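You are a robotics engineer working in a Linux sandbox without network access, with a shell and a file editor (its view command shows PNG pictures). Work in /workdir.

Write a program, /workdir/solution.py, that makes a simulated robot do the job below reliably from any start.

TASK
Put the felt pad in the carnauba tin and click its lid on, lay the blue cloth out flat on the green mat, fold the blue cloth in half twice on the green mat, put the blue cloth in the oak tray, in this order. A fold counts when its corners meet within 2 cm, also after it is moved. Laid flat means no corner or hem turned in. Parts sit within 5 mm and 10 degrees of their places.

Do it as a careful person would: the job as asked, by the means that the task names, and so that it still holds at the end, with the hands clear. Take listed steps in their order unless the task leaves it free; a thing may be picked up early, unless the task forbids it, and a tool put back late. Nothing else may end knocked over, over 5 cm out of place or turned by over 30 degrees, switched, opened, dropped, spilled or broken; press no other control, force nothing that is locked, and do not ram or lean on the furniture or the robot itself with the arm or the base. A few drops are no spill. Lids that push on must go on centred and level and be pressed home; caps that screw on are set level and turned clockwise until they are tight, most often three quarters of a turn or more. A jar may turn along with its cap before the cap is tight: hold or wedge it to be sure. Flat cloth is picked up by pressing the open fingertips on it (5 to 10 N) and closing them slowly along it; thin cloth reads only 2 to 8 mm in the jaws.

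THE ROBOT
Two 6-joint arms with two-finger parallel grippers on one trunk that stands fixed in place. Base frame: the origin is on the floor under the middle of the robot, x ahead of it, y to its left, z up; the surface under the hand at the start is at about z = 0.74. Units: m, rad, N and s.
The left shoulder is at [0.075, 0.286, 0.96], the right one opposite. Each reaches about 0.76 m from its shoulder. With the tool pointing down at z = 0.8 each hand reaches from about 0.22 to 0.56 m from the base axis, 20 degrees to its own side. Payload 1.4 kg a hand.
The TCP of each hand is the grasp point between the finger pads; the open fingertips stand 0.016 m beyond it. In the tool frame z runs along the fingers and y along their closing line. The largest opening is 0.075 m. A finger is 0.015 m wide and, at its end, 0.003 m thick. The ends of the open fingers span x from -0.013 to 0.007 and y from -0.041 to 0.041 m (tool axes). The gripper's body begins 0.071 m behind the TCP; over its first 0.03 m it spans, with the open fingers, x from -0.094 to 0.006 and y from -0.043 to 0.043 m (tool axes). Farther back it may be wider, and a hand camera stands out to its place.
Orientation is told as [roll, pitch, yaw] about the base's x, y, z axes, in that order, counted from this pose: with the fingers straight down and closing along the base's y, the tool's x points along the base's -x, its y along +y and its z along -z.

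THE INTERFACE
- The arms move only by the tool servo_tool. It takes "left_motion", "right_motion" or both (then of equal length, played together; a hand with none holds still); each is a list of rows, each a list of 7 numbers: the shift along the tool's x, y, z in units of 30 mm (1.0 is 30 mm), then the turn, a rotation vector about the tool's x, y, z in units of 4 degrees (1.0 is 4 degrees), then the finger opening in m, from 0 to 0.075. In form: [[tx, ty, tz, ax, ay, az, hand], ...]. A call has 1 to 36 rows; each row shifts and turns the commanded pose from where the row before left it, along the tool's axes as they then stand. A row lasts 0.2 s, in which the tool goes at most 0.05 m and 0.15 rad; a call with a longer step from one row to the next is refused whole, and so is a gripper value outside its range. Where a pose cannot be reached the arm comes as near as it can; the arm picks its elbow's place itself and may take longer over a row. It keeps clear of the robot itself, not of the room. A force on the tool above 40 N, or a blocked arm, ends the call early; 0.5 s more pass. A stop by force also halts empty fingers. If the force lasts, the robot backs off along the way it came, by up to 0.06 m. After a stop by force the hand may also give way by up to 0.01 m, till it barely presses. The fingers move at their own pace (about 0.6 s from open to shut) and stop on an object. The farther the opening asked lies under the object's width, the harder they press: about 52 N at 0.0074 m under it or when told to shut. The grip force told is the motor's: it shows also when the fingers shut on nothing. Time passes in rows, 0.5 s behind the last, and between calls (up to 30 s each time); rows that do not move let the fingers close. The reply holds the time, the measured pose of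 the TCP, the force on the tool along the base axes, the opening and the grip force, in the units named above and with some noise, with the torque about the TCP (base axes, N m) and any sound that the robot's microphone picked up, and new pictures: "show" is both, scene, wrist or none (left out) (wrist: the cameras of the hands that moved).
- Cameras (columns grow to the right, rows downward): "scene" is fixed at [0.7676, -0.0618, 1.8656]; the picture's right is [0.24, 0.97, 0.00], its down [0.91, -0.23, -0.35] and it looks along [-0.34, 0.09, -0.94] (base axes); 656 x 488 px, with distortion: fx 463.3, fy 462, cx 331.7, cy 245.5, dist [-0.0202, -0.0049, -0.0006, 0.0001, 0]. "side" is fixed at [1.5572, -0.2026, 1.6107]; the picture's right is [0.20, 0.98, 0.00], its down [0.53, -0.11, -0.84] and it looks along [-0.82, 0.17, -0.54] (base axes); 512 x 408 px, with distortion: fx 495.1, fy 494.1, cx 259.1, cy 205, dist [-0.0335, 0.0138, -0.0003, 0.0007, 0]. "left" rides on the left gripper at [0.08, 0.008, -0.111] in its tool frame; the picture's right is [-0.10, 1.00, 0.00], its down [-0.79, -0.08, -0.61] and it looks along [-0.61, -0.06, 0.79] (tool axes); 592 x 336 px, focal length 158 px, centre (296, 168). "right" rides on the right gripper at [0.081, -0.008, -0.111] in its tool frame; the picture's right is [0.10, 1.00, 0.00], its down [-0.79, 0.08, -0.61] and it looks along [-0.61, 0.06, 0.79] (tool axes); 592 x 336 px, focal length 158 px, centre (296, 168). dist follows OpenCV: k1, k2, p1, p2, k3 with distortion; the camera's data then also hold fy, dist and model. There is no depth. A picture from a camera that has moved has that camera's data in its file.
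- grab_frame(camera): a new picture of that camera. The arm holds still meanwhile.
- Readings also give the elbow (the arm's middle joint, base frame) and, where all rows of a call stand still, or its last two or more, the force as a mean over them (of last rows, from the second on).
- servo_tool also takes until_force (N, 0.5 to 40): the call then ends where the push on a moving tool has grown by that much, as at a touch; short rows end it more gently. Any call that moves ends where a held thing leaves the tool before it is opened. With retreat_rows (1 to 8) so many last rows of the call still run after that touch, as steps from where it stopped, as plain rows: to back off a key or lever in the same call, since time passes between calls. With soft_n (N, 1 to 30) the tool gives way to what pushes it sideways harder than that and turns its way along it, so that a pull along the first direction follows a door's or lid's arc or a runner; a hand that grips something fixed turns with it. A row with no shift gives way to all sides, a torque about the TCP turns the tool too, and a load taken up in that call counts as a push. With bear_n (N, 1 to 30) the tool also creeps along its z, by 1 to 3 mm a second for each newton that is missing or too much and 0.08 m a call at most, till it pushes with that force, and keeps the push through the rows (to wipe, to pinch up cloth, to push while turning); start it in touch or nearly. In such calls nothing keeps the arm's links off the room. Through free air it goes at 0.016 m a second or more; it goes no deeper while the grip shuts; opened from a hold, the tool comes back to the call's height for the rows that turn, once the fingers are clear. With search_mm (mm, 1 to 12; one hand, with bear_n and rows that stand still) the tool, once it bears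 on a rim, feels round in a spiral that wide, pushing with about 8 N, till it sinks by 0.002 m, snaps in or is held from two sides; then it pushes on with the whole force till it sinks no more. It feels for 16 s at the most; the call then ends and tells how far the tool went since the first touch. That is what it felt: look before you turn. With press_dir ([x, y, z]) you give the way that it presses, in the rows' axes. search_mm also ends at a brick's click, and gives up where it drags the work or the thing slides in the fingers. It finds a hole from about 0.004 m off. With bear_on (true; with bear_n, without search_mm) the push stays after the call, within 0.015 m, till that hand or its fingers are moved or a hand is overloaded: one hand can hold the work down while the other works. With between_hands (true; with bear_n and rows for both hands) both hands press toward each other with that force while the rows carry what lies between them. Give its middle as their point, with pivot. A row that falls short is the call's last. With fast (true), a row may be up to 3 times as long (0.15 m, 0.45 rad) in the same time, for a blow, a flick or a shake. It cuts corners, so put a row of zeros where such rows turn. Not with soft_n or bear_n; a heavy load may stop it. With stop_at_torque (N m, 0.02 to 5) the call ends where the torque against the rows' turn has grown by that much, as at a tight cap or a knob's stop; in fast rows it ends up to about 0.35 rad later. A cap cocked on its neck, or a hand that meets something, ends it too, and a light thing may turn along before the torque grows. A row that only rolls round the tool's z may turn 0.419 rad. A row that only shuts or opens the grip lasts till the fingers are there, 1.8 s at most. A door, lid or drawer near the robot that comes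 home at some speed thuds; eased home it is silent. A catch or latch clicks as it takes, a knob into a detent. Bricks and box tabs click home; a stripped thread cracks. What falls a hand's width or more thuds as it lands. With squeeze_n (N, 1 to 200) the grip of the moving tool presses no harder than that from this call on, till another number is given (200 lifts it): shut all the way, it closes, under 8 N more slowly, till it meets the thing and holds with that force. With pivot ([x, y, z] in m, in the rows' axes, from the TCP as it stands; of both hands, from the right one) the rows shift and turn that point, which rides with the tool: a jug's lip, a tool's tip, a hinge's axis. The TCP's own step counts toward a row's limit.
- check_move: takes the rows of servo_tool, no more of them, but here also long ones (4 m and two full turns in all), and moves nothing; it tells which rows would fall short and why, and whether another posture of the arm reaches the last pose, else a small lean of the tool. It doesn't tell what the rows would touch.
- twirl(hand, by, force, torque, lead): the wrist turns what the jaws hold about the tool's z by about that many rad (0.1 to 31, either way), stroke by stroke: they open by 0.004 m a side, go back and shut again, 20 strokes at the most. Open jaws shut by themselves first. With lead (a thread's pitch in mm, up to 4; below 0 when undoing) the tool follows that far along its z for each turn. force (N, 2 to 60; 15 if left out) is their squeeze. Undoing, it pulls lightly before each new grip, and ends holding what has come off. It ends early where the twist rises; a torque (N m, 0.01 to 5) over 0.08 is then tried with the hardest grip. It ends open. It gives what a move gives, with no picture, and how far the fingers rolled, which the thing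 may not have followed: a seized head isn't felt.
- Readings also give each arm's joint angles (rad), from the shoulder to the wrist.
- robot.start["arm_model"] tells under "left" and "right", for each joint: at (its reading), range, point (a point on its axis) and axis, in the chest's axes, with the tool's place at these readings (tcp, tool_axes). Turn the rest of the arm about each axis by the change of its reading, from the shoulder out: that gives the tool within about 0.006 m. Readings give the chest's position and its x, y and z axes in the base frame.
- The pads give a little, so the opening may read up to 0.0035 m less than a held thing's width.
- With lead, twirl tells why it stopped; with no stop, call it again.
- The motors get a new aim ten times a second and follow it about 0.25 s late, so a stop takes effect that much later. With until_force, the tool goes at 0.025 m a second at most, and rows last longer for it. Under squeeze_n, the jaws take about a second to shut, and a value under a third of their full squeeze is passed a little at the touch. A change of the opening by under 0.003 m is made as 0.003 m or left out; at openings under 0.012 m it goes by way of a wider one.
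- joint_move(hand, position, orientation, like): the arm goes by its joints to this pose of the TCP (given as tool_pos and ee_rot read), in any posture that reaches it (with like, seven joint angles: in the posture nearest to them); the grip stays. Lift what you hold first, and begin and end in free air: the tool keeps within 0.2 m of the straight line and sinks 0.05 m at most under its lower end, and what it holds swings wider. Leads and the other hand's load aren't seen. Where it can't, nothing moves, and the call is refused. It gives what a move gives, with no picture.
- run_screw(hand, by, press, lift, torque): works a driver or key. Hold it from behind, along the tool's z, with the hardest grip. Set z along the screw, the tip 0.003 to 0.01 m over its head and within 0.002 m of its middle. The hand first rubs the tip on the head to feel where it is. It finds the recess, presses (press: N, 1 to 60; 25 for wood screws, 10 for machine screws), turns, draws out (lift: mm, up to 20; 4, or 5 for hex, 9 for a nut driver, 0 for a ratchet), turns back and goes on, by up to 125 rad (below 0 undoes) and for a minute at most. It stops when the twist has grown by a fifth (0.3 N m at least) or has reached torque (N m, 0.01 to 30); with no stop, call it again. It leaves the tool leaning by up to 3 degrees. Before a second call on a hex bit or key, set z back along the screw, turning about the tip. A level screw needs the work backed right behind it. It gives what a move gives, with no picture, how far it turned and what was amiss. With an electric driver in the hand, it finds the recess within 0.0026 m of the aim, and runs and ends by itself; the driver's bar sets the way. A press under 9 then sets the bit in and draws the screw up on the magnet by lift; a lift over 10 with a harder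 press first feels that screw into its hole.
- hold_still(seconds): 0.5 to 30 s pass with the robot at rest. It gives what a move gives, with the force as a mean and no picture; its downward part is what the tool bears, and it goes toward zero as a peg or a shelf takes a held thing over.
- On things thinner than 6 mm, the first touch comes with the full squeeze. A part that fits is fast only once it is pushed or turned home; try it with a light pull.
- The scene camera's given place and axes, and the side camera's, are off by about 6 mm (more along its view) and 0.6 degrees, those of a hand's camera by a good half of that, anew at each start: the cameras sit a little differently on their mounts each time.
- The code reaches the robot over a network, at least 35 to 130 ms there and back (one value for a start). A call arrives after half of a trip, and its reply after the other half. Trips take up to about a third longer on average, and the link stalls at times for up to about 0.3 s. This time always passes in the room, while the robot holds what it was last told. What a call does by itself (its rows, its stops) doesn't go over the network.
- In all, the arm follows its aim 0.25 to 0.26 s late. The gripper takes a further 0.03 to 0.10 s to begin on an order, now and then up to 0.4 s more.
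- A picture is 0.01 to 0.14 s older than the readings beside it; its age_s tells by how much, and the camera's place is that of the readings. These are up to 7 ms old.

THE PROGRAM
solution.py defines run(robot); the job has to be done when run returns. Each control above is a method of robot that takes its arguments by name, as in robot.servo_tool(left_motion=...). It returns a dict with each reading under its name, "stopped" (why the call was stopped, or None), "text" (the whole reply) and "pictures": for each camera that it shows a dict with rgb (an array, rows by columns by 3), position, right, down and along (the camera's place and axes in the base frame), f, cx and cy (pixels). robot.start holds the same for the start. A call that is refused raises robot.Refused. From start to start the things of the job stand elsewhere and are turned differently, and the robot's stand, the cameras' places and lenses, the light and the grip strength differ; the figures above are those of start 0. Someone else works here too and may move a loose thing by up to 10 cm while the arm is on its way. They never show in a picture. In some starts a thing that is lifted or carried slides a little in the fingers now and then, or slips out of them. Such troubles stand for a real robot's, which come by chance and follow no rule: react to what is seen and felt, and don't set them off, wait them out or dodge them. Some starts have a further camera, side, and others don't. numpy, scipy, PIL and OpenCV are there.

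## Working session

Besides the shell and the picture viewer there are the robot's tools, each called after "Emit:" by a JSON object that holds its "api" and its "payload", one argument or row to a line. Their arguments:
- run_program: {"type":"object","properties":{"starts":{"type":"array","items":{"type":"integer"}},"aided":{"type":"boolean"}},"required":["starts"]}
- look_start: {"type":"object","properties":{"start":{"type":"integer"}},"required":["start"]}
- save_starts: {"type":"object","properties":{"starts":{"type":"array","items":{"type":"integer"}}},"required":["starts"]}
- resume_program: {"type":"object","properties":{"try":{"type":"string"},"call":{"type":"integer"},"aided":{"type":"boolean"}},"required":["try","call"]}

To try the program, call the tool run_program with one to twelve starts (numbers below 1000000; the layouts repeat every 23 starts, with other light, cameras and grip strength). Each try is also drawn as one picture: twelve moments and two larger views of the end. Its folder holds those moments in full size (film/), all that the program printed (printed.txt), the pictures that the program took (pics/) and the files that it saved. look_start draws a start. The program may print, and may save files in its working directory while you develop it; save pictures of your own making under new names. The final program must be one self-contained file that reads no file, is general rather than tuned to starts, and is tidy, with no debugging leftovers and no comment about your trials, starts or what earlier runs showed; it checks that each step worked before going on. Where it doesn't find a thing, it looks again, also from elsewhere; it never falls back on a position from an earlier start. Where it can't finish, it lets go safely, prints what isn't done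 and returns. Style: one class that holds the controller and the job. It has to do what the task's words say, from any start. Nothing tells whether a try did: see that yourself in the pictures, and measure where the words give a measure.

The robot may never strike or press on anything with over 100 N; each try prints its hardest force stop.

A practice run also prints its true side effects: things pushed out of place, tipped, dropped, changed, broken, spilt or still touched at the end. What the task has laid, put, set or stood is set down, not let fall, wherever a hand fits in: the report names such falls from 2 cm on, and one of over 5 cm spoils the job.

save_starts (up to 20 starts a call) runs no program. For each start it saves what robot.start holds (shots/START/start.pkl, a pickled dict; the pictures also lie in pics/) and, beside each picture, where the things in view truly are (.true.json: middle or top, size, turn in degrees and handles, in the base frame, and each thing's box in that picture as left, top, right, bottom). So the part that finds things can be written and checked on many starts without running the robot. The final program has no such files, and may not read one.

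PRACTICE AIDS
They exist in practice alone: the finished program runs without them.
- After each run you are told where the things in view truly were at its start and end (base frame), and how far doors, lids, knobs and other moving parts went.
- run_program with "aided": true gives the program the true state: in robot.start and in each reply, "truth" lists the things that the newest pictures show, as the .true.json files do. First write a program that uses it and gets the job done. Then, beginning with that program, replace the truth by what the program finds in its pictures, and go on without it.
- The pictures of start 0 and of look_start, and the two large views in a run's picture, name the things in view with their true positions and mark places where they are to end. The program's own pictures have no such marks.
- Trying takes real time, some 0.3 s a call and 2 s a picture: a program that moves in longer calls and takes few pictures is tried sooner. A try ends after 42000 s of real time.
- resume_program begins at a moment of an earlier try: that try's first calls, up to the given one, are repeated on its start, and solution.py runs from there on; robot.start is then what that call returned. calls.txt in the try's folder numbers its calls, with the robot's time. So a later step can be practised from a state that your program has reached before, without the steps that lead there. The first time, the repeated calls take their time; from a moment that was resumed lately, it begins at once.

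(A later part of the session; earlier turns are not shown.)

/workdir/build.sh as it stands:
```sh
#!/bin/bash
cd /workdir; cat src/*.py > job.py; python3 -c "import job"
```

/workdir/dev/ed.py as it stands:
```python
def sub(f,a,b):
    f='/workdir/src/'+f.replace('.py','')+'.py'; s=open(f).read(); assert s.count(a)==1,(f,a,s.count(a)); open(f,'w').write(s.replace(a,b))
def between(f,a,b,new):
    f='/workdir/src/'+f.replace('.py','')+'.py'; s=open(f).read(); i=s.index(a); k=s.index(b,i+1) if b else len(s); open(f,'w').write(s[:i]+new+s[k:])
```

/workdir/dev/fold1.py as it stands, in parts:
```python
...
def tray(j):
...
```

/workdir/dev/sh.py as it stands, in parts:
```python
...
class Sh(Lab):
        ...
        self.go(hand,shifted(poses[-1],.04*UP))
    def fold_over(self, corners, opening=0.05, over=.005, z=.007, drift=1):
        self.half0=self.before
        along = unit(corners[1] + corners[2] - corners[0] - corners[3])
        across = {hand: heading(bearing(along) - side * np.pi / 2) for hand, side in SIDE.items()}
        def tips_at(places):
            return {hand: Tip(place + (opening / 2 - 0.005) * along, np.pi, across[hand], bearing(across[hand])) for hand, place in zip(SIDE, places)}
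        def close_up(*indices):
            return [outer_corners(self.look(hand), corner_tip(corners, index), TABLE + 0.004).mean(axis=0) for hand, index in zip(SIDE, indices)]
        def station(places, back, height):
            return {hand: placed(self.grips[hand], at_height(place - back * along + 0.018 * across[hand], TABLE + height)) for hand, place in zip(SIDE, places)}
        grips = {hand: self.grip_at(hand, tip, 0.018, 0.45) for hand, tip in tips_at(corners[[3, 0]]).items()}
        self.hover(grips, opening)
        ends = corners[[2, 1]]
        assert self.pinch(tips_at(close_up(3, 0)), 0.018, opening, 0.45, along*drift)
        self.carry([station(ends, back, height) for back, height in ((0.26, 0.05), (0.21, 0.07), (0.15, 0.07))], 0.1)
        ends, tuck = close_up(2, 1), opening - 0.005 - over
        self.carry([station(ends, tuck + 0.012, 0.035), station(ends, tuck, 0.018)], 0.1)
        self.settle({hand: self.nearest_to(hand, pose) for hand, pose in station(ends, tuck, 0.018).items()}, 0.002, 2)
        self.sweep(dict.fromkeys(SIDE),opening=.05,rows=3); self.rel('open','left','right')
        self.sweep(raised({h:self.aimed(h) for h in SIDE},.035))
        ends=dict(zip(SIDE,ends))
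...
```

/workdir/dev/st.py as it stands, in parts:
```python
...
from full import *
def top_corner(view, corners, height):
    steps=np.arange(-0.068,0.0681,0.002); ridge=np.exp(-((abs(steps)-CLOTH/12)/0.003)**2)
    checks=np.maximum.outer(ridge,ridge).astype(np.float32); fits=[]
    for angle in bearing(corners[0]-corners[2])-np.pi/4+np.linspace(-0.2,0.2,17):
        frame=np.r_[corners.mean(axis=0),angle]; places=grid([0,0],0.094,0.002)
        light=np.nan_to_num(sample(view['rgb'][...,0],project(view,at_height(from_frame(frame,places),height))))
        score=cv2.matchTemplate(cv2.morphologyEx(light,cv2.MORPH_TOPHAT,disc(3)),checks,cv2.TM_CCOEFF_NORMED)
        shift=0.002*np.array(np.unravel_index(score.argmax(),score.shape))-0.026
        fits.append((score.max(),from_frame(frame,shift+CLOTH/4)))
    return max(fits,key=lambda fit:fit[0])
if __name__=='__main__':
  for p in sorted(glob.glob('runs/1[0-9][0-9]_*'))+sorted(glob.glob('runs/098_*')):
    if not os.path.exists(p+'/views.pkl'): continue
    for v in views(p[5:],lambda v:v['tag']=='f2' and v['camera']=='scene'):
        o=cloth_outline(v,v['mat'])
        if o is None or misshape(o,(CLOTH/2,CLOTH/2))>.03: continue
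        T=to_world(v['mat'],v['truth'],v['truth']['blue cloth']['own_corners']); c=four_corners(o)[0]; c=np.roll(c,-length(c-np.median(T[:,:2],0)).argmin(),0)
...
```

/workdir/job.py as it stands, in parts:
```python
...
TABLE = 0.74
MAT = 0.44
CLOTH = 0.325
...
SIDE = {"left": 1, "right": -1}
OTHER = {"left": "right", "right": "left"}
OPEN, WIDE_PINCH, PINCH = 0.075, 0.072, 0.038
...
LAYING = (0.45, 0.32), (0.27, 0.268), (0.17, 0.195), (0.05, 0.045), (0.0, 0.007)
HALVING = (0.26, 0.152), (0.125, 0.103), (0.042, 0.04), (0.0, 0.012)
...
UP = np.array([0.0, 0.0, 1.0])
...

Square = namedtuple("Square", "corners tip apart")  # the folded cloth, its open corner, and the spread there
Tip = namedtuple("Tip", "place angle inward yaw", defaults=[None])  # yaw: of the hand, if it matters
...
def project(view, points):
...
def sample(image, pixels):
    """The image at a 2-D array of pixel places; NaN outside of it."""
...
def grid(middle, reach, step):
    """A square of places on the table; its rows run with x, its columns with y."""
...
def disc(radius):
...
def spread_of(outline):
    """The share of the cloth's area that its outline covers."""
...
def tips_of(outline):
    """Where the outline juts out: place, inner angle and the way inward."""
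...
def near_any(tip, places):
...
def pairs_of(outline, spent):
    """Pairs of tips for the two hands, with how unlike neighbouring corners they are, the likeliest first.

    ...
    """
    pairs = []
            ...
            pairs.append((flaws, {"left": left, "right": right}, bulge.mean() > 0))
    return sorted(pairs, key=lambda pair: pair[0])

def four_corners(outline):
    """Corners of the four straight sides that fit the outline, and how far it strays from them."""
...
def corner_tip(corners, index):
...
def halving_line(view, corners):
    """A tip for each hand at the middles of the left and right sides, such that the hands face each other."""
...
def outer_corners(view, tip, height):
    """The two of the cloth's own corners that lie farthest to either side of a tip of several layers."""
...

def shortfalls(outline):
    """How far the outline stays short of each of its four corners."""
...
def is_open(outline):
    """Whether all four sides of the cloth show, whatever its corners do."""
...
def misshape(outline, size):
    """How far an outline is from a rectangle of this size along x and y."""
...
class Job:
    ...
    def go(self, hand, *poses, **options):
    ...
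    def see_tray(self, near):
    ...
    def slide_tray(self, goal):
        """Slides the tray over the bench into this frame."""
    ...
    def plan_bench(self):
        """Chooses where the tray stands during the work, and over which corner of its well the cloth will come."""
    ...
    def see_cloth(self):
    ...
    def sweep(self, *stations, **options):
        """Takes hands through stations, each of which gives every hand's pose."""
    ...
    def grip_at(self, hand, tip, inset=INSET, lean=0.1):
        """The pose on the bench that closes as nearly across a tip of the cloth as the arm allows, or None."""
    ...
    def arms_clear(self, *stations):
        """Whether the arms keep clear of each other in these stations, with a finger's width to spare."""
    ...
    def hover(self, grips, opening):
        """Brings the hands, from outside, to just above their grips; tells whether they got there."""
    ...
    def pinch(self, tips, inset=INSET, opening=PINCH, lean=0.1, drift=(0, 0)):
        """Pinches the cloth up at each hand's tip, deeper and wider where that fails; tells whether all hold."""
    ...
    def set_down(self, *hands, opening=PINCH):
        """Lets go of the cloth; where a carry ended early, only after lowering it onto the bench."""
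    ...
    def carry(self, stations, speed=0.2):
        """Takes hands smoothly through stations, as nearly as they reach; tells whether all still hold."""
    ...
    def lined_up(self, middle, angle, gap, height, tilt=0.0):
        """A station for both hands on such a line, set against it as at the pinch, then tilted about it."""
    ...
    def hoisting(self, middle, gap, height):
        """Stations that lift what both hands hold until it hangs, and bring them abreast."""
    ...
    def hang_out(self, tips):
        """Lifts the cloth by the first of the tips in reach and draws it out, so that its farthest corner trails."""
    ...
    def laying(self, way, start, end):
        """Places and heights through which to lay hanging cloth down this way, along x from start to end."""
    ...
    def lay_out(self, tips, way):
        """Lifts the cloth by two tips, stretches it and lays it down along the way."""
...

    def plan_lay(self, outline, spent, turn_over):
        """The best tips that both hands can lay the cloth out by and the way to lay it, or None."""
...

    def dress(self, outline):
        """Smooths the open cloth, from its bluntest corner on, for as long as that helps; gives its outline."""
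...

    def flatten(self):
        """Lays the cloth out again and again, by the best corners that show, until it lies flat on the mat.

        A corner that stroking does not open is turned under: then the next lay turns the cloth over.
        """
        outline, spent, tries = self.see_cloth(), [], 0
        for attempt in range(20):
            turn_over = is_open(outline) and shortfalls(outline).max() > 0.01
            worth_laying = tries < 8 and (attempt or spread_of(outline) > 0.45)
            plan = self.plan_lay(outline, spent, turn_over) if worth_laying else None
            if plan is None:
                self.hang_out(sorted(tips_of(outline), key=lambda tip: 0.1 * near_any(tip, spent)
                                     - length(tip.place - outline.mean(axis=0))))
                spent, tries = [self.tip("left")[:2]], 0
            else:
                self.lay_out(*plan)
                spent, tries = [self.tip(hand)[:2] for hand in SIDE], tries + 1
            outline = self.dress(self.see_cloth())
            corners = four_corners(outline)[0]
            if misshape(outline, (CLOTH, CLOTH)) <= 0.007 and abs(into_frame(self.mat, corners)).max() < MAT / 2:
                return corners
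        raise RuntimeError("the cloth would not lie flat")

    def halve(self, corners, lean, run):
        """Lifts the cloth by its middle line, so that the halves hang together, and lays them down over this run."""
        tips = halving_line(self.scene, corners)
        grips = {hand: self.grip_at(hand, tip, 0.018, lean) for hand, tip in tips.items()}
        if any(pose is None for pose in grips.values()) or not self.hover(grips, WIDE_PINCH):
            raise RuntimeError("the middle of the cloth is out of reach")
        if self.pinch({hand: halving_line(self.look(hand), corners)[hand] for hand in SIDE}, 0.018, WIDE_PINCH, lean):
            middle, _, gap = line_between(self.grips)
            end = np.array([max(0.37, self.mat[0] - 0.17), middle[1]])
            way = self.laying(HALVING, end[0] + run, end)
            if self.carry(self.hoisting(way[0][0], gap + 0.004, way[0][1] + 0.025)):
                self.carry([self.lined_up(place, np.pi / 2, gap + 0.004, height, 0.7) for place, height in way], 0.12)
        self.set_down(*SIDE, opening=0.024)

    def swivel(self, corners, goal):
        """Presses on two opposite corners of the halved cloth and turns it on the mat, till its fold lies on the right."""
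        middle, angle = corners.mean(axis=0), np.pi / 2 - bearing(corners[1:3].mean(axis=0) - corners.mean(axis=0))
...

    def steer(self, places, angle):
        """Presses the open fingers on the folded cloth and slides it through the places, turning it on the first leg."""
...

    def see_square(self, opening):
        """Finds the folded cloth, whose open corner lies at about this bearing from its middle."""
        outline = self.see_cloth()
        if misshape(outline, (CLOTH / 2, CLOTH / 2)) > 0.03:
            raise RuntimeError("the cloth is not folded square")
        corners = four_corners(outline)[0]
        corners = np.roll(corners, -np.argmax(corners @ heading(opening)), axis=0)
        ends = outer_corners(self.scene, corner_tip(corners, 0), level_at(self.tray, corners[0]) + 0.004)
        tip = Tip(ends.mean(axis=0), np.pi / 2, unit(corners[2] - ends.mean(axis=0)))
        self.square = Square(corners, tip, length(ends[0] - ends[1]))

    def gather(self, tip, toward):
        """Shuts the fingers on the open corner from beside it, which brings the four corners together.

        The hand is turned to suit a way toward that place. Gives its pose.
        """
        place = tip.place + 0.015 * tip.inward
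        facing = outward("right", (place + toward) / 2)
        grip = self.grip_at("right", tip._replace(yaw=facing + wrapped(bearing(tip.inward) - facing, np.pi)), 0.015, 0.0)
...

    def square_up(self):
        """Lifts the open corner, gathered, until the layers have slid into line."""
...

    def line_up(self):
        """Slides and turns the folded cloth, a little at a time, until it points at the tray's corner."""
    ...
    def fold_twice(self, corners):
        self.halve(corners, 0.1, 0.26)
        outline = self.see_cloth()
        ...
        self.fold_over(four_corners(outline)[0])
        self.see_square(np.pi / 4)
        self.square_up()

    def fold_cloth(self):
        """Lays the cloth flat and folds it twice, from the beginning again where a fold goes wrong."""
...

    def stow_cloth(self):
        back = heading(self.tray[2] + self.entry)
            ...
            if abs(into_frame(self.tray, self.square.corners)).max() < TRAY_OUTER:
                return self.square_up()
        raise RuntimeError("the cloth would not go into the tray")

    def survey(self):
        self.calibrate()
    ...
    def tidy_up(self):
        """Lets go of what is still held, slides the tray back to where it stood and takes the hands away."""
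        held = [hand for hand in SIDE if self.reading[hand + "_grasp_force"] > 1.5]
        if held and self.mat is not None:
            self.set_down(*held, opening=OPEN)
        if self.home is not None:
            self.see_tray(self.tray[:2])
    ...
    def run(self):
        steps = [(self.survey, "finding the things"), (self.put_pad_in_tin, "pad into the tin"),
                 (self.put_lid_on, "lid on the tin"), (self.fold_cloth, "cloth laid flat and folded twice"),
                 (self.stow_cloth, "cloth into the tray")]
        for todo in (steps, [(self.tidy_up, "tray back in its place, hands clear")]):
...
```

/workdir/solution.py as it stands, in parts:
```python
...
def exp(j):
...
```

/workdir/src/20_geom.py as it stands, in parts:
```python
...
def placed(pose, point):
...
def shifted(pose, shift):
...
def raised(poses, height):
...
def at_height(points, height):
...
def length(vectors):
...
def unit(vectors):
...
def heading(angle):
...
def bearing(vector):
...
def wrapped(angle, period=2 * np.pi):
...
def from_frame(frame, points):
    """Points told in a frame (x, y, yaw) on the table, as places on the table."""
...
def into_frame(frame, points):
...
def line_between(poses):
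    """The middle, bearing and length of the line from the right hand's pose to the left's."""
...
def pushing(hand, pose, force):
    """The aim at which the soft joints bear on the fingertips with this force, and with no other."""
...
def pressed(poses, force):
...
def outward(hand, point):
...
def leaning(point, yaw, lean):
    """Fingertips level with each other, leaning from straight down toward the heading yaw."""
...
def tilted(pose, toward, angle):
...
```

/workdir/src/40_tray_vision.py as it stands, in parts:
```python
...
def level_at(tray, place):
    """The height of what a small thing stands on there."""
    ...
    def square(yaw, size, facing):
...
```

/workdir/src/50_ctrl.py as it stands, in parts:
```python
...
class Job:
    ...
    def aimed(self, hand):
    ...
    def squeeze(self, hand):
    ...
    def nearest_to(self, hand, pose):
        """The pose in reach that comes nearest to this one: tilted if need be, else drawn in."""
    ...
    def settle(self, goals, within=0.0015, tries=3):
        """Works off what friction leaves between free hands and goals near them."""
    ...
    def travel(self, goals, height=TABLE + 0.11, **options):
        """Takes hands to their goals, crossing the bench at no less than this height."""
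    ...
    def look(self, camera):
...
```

```bash
cd /workdir; sed -n '/OFF open/,$p' runs/163_start5/log.txt | cut -c1-170; cat src/40_tray_vision.py | sed -n 1,30p
```

```text
OFF open [[0,1,6],[-29,2,22],[-55,-9,14]]
#159 t290+1.2 sweep l[0.59  0.006 0.78 ] F[-4  1  0] w49.8 g0 r[ 0.586 -0.119  0.783] F[-4  0  0] w49.6 g0 
#160 t293+2.8 fold_over l[0.537 0.001 0.748] F[ 2 -1 11] w69.4 g0 
#161 t295+1.8 shovel r[ 0.589 -0.121  0.782] F[0 0 1] w41.7 g0 
#162 t296+1.0 settle r[ 0.59  -0.12   0.776] F[-1 -1  2] w41.7 g0 
#163 t297+1.0 settle r[ 0.592 -0.119  0.775] F[1 0 1] w41.7 g0 
#164 t299+2.0 shovel r[ 0.615 -0.124  0.763] F[-2 -1  0] w41.7 g0 
OFF sh1 [[1,2,4],[3,2,20],[1,-6,19]]
#166 t301+2.3 shovel r[ 0.657 -0.129  0.766] F[-2 -1  0] w41.7 g0 
OFF sh2 [[1,2,4],[4,2,20],[1,-5,19]]
#168 t302+0.9 shovel r[ 0.654 -0.129  0.796] F[2 0 0] w41.7 g0 
#169 t304+1.4 fold_over l[0.532 0.001 0.79 ] F[0 1 0] w69.7 g0 
#170 t305+1.0 fold_over r[ 0.652 -0.179  0.802] F[ 4  1 -1] w41.7 g0 
#171 t308+3.3 fold_over r[ 0.524 -0.108  0.747] F[1 1 9] w69.7 g1 
#172 t310+2.2 shovel l[0.593 0.006 0.778] F[-1  2  1] w39.8 g0 
#173 t311+1.0 settle l[0.594 0.006 0.777] F[-3  0  3] w39.8 g0 
#174 t312+1.0 settle l[0.597 0.005 0.776] F[-2  2  3] w39.8 g0 
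#175 t314+2.0 shovel l[0.622 0.    0.768] F[-2  2 -1] w39.8 g0 
OFF sh1 [[1,1,5],[0,-2,21],[-2,-10,19]]
#177 t316+2.3 shovel l[ 0.663 -0.002  0.767] F[ 2 -2  0] w39.8 g0 
OFF sh2 [[2,1,2],[12,0,3],[10,-10,5]]
#179 t317+0.9 shovel l[ 0.662 -0.002  0.799] F[ 5 -3  0] w39.8 g0 
#180 t319+1.4 fold_over r[ 0.528 -0.108  0.792] F[0 0 0] w69.7 g0 
#181 t320+1.0 fold_over l[0.667 0.049 0.798] F[ 4 -2 -1] w39.8 g0 
#182 t325+5.6 park l[0.181 0.553 0.978] F[ 0 -1 -1] w75.0 g0 r[ 0.178 -0.549  0.979] F[0 0 0] w72.5 g0 
OFF #183 ex saw 8 =20 [[1,1,4],[8,-1,14],[6,-10,16]]
RESULT None
# ---------------------------------------------------------------- the tray and its things in pictures

def from_above(view, name, places, height):
    """A channel of the picture at places of one height; NaN where they do not show."""
    pixels = project(view, at_height(places, height))
    values = sample(view[name], pixels)
    values[sample(view["blind"], pixels) > 0] = np.nan
    return values


def matched(image, pattern):
    return cv2.filter2D(image.astype(np.float32), -1, pattern.astype(np.float32), borderType=cv2.BORDER_CONSTANT)


def edge_votes(view, places, height, patterns):
    """For each pattern (weights, bearings of its normals) and place, how well edges of the picture run along it."""
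    logs = np.log(from_above(view, "rgb", places, height) + 10)
    slope = np.nan_to_num(cv2.Sobel(logs, -1, 0, 1, ksize=5) + 1j * cv2.Sobel(logs, -1, 1, 0, ksize=5))
    edges = (slope ** 2).sum(axis=2) / ((abs(slope) ** 2).sum(axis=2) + 100)
    return np.array([(matched(edges.real, weights * np.cos(2 * normals))
                      + matched(edges.imag, weights * np.sin(2 * normals))) / weights.sum()
                     for weights, normals in patterns])


def beyond_tray(tray, places):
    """How far places lie outside of the tray."""
    along, across = np.moveaxis(into_frame(tray, places), -1, 0)
    return np.max([along - TRAY_LEDGE, -along - TRAY_OUTER, abs(across) - TRAY_OUTER], axis=0)
```

```bash
cd /workdir/dev; cat > e.py <<'E'
from ed import *
sub('10_head','Square = namedtuple("Square", "corners tip apart")  # the folded cloth, its open corner, and the spread there',
 'Square = namedtuple("Square", "corners tip apart neat")  # folded cloth, open corner, spread there, evenness of its top')
sub('42_cloth_vision','def shortfalls','''def top_corner(view, corners, height):
    """How well the stripes on the folded cloth match a flat quarter of it, and where they put its own corner."""
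    stripes = np.exp(-((abs(np.arange(-0.068, 0.069, 0.002)) - CLOTH / 12) / 0.003) ** 2).astype(np.float32)
    fits = []
    for angle in bearing(corners[0] - corners[2]) - np.pi / 4 + np.linspace(-0.2, 0.2, 17):
        frame = np.r_[corners.mean(axis=0), angle]
        places = at_height(from_frame(frame, grid([0, 0], 0.094, 0.002)), height)
        light = np.nan_to_num(sample(view["rgb"][..., 0], project(view, places)))
        scores = cv2.matchTemplate(cv2.morphologyEx(light, cv2.MORPH_TOPHAT, disc(3)),
                                   np.maximum.outer(stripes, stripes), cv2.TM_CCOEFF_NORMED)
        shift = 0.002 * np.array(np.unravel_index(scores.argmax(), scores.shape)) - 0.026
        fits.append((scores.max(), from_frame(frame, shift + CLOTH / 4)))
    return max(fits, key=lambda fit: fit[0])


def shortfalls''')
between('70_cloth','    def plan_lay','    def dress','''    def lay_way(self, tips, inward, on_mat):
        """The way to lay the cloth by these tips, toward the robot or away from it; None if the arms cannot."""
        self.grips = {hand: self.grip_at(hand, tip) for hand, tip in tips.items()}
        if any(pose is None for pose in self.grips.values()):
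            return None
        if on_mat:
            far, across = min(self.mat[0] + 0.04, max(0.48, self.spot[0])) + 0.147, self.spot[1]
        else:
            far, across = max(0.64, self.mat[0] + 0.11), max(0, self.mat[1] + 0.08)
        way = self.laying(LAYING, 1.0 * inward, np.array([self.spot[0] - 0.147 if inward else far, across]))
        gap = max(line_between(self.grips)[2] - 0.035, 0.16)
        stations = [raised(self.grips, 0.08), self.grips, *self.hoisting(way[0][0], gap, way[0][1])]
        return way if self.arms_clear(*stations, self.lined_up(way[-1][0], np.pi / 2, gap, 0.02)) else None

    def plan_lay(self, outline, spent, turn_over):
        """The best tips that both hands can lay the cloth out by and the way to lay it, or None."""
        for flaws, tips, beyond in pairs_of(outline, spent):
            for tips in tips, {hand: tip._replace(yaw=outward(hand, tip.place)) for hand, tip in tips.items()}:
                way = self.lay_way(tips, beyond != turn_over, flaws < 0.1 and spread_of(outline) > 0.55)
                if way is not None:
                    return tips, way
        return None

    def stroke(self, hand, start, end, force, pin):
        """Slides one slanting finger over the cloth like a shovel, which opens a curled hem; the other hand pins it."""
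        way, facing, other = bearing(end - start), outward(hand, start), OTHER[hand]
        slant = tilted(leaning(start, facing + wrapped(way + np.pi / 2 - facing, np.pi), 0.1), way, 0.7)
        poses = []
        for point in np.linspace(start, end, 8):
            pose = self.nearest_to(hand, placed(slant, point + at_height(0.017 * heading(way), 0.014)))
            poses.append(placed(pose, at_height(pose[:3, 3], point[2] + (PINCH / 2 + 0.003) * abs(pose[2, 1]))))
        back = self.aimed(hand), self.aimed(other)
        self.go(other, shifted(pin, 0.04 * UP), opening=WIDE_PINCH, rows=2)
        self.go(other, pin, pushing(other, pin, -10 * UP), speed=0.1, rows=2)
        self.go(hand, shifted(poses[0], 0.04 * UP), shifted(poses[0], 0.012 * UP), opening=PINCH)
        self.go(hand, *(pushing(hand, pose, -force * UP) for pose in poses), speed=0.06)
        self.go(hand, shifted(poses[-1], 0.04 * UP), back[0])
        self.go(other, pin, shifted(pin, 0.04 * UP), back[1])

    def smooth(self, outline, left, right):
        """Strokes two opposite corners open, one after the other, then presses on both and draws them outward."""
        corners, short = four_corners(outline)[0], dict(zip(SIDE, shortfalls(outline)[[left, right]]))
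        tips = {"left": corner_tip(corners, left), "right": corner_tip(corners, right)}
        grips = {hand: self.grip_at(hand, tip) for hand, tip in tips.items()}
        if any(pose is None for pose in grips.values()) or not self.travel(raised(grips, 0.04)):
            return
        for hand, other in OTHER.items():
            pin, tip = self.grip_at(other, tips[other], 2 * short[other] + 0.06), tips[hand]
            if short[hand] > 0.009 and pin is not None:
                ends = tip.place + np.outer([2 * short[hand] + 0.025, -0.01], tip.inward)
                self.stroke(hand, *at_height(ends, TABLE + 0.003), 2, pin)
        self.sweep(raised(grips, 0.02), opening=0.0, rows=3)
        self.settle(raised(grips, 0.02), within=0.003, tries=1)
        out = {hand: at_height(-tip.inward, 0) for hand, tip in tips.items()}
        self.sweep(grips, pressed(grips, 4),
                   *({hand: pushing(hand, shifted(pose, far * out[hand]), pull * out[hand] - 4 * UP)
                      for hand, pose in grips.items()} for far, pull in ((0.015, 2), (0.006, 0))), rows=3)
        self.sweep(raised({hand: self.pose(hand) for hand in SIDE}, 0.04))

''')
sub('42_cloth_vision','    return sorted(pairs, key=lambda pair: pair[0])','    return sorted((pair for pair in pairs if pair[0] < 0.19), key=lambda pair: pair[0])')
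between('70_cloth','    def flatten','    def swivel','''    def flatten(self):
        """Lays the cloth out again and again, by the best corners that show, until it lies flat on the mat.

        A corner that stroking does not open is turned under: then the next lay turns the cloth over.
        """
        outline, spent, tries = self.see_cloth(), [], 0
        for attempt in range(40):
            turn_over = is_open(outline) and shortfalls(outline).max() > 0.01
            if turn_over:
                spent = [four_corners(outline)[0][shortfalls(outline).argmax()]]
            worth_laying = is_open(outline) or (tries < 4 and (attempt or spread_of(outline) > 0.45))
            plan = self.plan_lay(outline, spent, turn_over) if worth_laying else None
            if plan is None:
                self.hang_out(sorted(tips_of(outline), key=lambda tip: 0.1 * near_any(tip, spent)
                                     - length(tip.place - outline.mean(axis=0))))
                spent, tries = [self.tip("left")[:2]], 0
            else:
                self.lay_out(*plan)
                spent, tries = [self.tip(hand)[:2] for hand in SIDE], tries + 1
            outline = self.dress(self.see_cloth())
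            corners = four_corners(outline)[0]
            if misshape(outline, (CLOTH, CLOTH)) <= 0.007 and abs(into_frame(self.mat, corners)).max() < MAT / 2:
                return corners
        raise RuntimeError("the cloth would not lie flat")

    def halve(self, corners):
        """Lifts the cloth by its middle line, so that the halves hang together, and lays them down."""
        tips = halving_line(self.scene, corners)
        grips = {hand: self.grip_at(hand, tip, 0.018) for hand, tip in tips.items()}
        if any(pose is None for pose in grips.values()) or not self.hover(grips, WIDE_PINCH):
            raise RuntimeError("the middle of the cloth is out of reach")
        if self.pinch({hand: halving_line(self.look(hand), corners)[hand] for hand in SIDE}, 0.018, WIDE_PINCH):
            middle, _, gap = line_between(self.grips)
            way = self.laying(HALVING, 1.0, np.array([max(0.37, self.mat[0] - 0.17), middle[1]]))
            if self.carry(self.hoisting(way[0][0], gap + 0.004, way[0][1] + 0.025)):
                self.carry([self.lined_up(place, np.pi / 2, gap + 0.004, height, 0.7) for place, height in way], 0.12)
        self.set_down(*SIDE, opening=0.024)

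''')
between('70_cloth','    def fold_over','    def steer','''    def fold_over(self, corners, opening=0.05):
        """Takes the near end of the halved cloth by both corners, lays it on the far end and strokes its hem out."""
        along = unit(corners[1] + corners[2] - corners[0] - corners[3])
        across = {hand: heading(bearing(along) - side * np.pi / 2) for hand, side in SIDE.items()}
        tuck = opening - 0.005

        def tips_at(places):
            return {hand: Tip(place + (tuck - opening / 2) * along, np.pi, across[hand], bearing(across[hand]))
                    for hand, place in zip(SIDE, places)}

        def close_up(*indices):
            return [outer_corners(self.look(hand), corner_tip(corners, index), TABLE + 0.004).mean(axis=0)
                    for hand, index in zip(SIDE, indices)]

        def station(back, height, lean=0.45):
            return {hand: self.nearest_to(hand, leaning(at_height(end - back * along + 0.016 * across[hand], TABLE + height),
                                                        bearing(across[hand]), lean)) for hand, end in zip(SIDE, ends)}

        grips = {hand: self.grip_at(hand, tip, 0.018, 0.45) for hand, tip in tips_at(corners[[3, 0]]).items()}
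        if any(pose is None for pose in grips.values()) or not self.hover(grips, opening):
            raise RuntimeError("the end of the cloth is out of reach")
        ends = corners[[2, 1]]
        if not (self.pinch(tips_at(close_up(3, 0)), 0.018, opening, 0.45, along)
                and self.carry([station(0.26, 0.05), station(0.21, 0.07), station(0.15, 0.07)], 0.1)):
            raise RuntimeError("the end of the cloth would not stay in the fingers")
        ends = close_up(2, 1)
        self.carry([station(tuck + 0.012, 0.035), station(tuck, 0.018)], 0.1)
        self.settle(station(tuck, 0.018), 0.002, 2)
        self.sweep(dict.fromkeys(SIDE), opening=opening + 0.006, rows=3)
        self.sweep(station(tuck, 0.06))
        self.sweep({hand: shifted(self.aimed(hand), at_height(-0.03 * across[hand], 0)) for hand in SIDE})
        for hand in ("right", "left"):
            start, end = (station(back, 0.007)[hand][:3, 3] for back in (tuck + 0.02, -0.012))
            self.stroke(hand, start, end, 0, station(0.1, 0.004, 0.65)[OTHER[hand]])

''')
between('70_cloth','    def see_square','    def gather','''    def see_square(self, opening):
        """Finds the folded cloth, whose open corner lies at about this bearing from its middle."""
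        outline = self.see_cloth()
        if misshape(outline, (CLOTH / 2, CLOTH / 2)) > 0.03:
            raise RuntimeError("the cloth is not folded square")
        corners = four_corners(outline)[0]
        corners = np.roll(corners, -np.argmax(corners @ heading(opening)), axis=0)
        level = level_at(self.tray, corners.mean(axis=0))
        ends = outer_corners(self.scene, corner_tip(corners, 0), level + 0.004)
        tip = Tip(ends.mean(axis=0), np.pi / 2, unit(corners[2] - ends.mean(axis=0)))
        neat, top = top_corner(self.scene, corners, level + 0.008)
        self.square = Square(corners, tip, max(length(ends[0] - ends[1]), *length(ends - top)), neat)

    def check_square(self):
        if self.square.apart > 0.02 or self.square.neat < 0.72:
            raise RuntimeError("the corners of the cloth do not meet")

''')
between('70_cloth','    def square_up','    def line_up','')
sub('70_cloth','self.halve(corners, 0.1, 0.26)','self.halve(corners)')
sub('70_cloth','        self.see_square(np.pi / 4)\n        self.square_up()','        self.see_square(np.pi / 4)\n        self.check_square()')
sub('70_cloth','return self.square_up()','return self.check_square()')
between('70_cloth','    def fold_cloth','    def stow_cloth','')
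sub('70_cloth','    def survey','''    def put_cloth_away(self):
        """Lays the cloth flat, folds it and stows it, from the beginning again where a step goes wrong."""
        for last in (False, False, False, False, True):
            self.see_tray(self.tray[:2])
            self.slide_tray(self.plan_bench())
            try:
                self.fold_twice(self.flatten())
                return self.stow_cloth()
            except (RuntimeError, self.robot.Refused):
                if last:
                    raise
                self.free_hands()

    def free_hands(self):
        held = [hand for hand in SIDE if self.squeeze(hand) > 1.5]
        if held and self.mat is not None:
            self.set_down(*held, opening=OPEN)

    def survey''')
sub('70_cloth','''        held = [hand for hand in SIDE if self.reading[hand + "_grasp_force"] > 1.5]
        if held and self.mat is not None:
            self.set_down(*held, opening=OPEN)
''','        self.free_hands()\n')
sub('70_cloth','''(self.fold_cloth, "cloth laid flat and folded twice"),
                 (self.stow_cloth, "cloth into the tray")]''','''(self.put_cloth_away, "cloth flat, folded twice and in the tray")]''')
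E
python e.py; cd ..; ./build.sh; sed -n 30,40p src/40_tray_vision.py
```

```text
def level_at(tray, place):
    """The height of what a small thing stands on there."""
    if beyond_tray(tray, place) > 0:
        return TABLE
    return LEDGE_TOP if into_frame(tray, place)[0] > TRAY_OUTER else TRAY_FLOOR


def find_tray(view, mat):
    """The tray's frame (the middle of its well, heading for its ledge); None unless most of it shows."""
    places, offset = grid(mat[:2] - [0, 0.15], 0.6, 0.004), (TRAY_LEDGE - TRAY_OUTER) / 2
```

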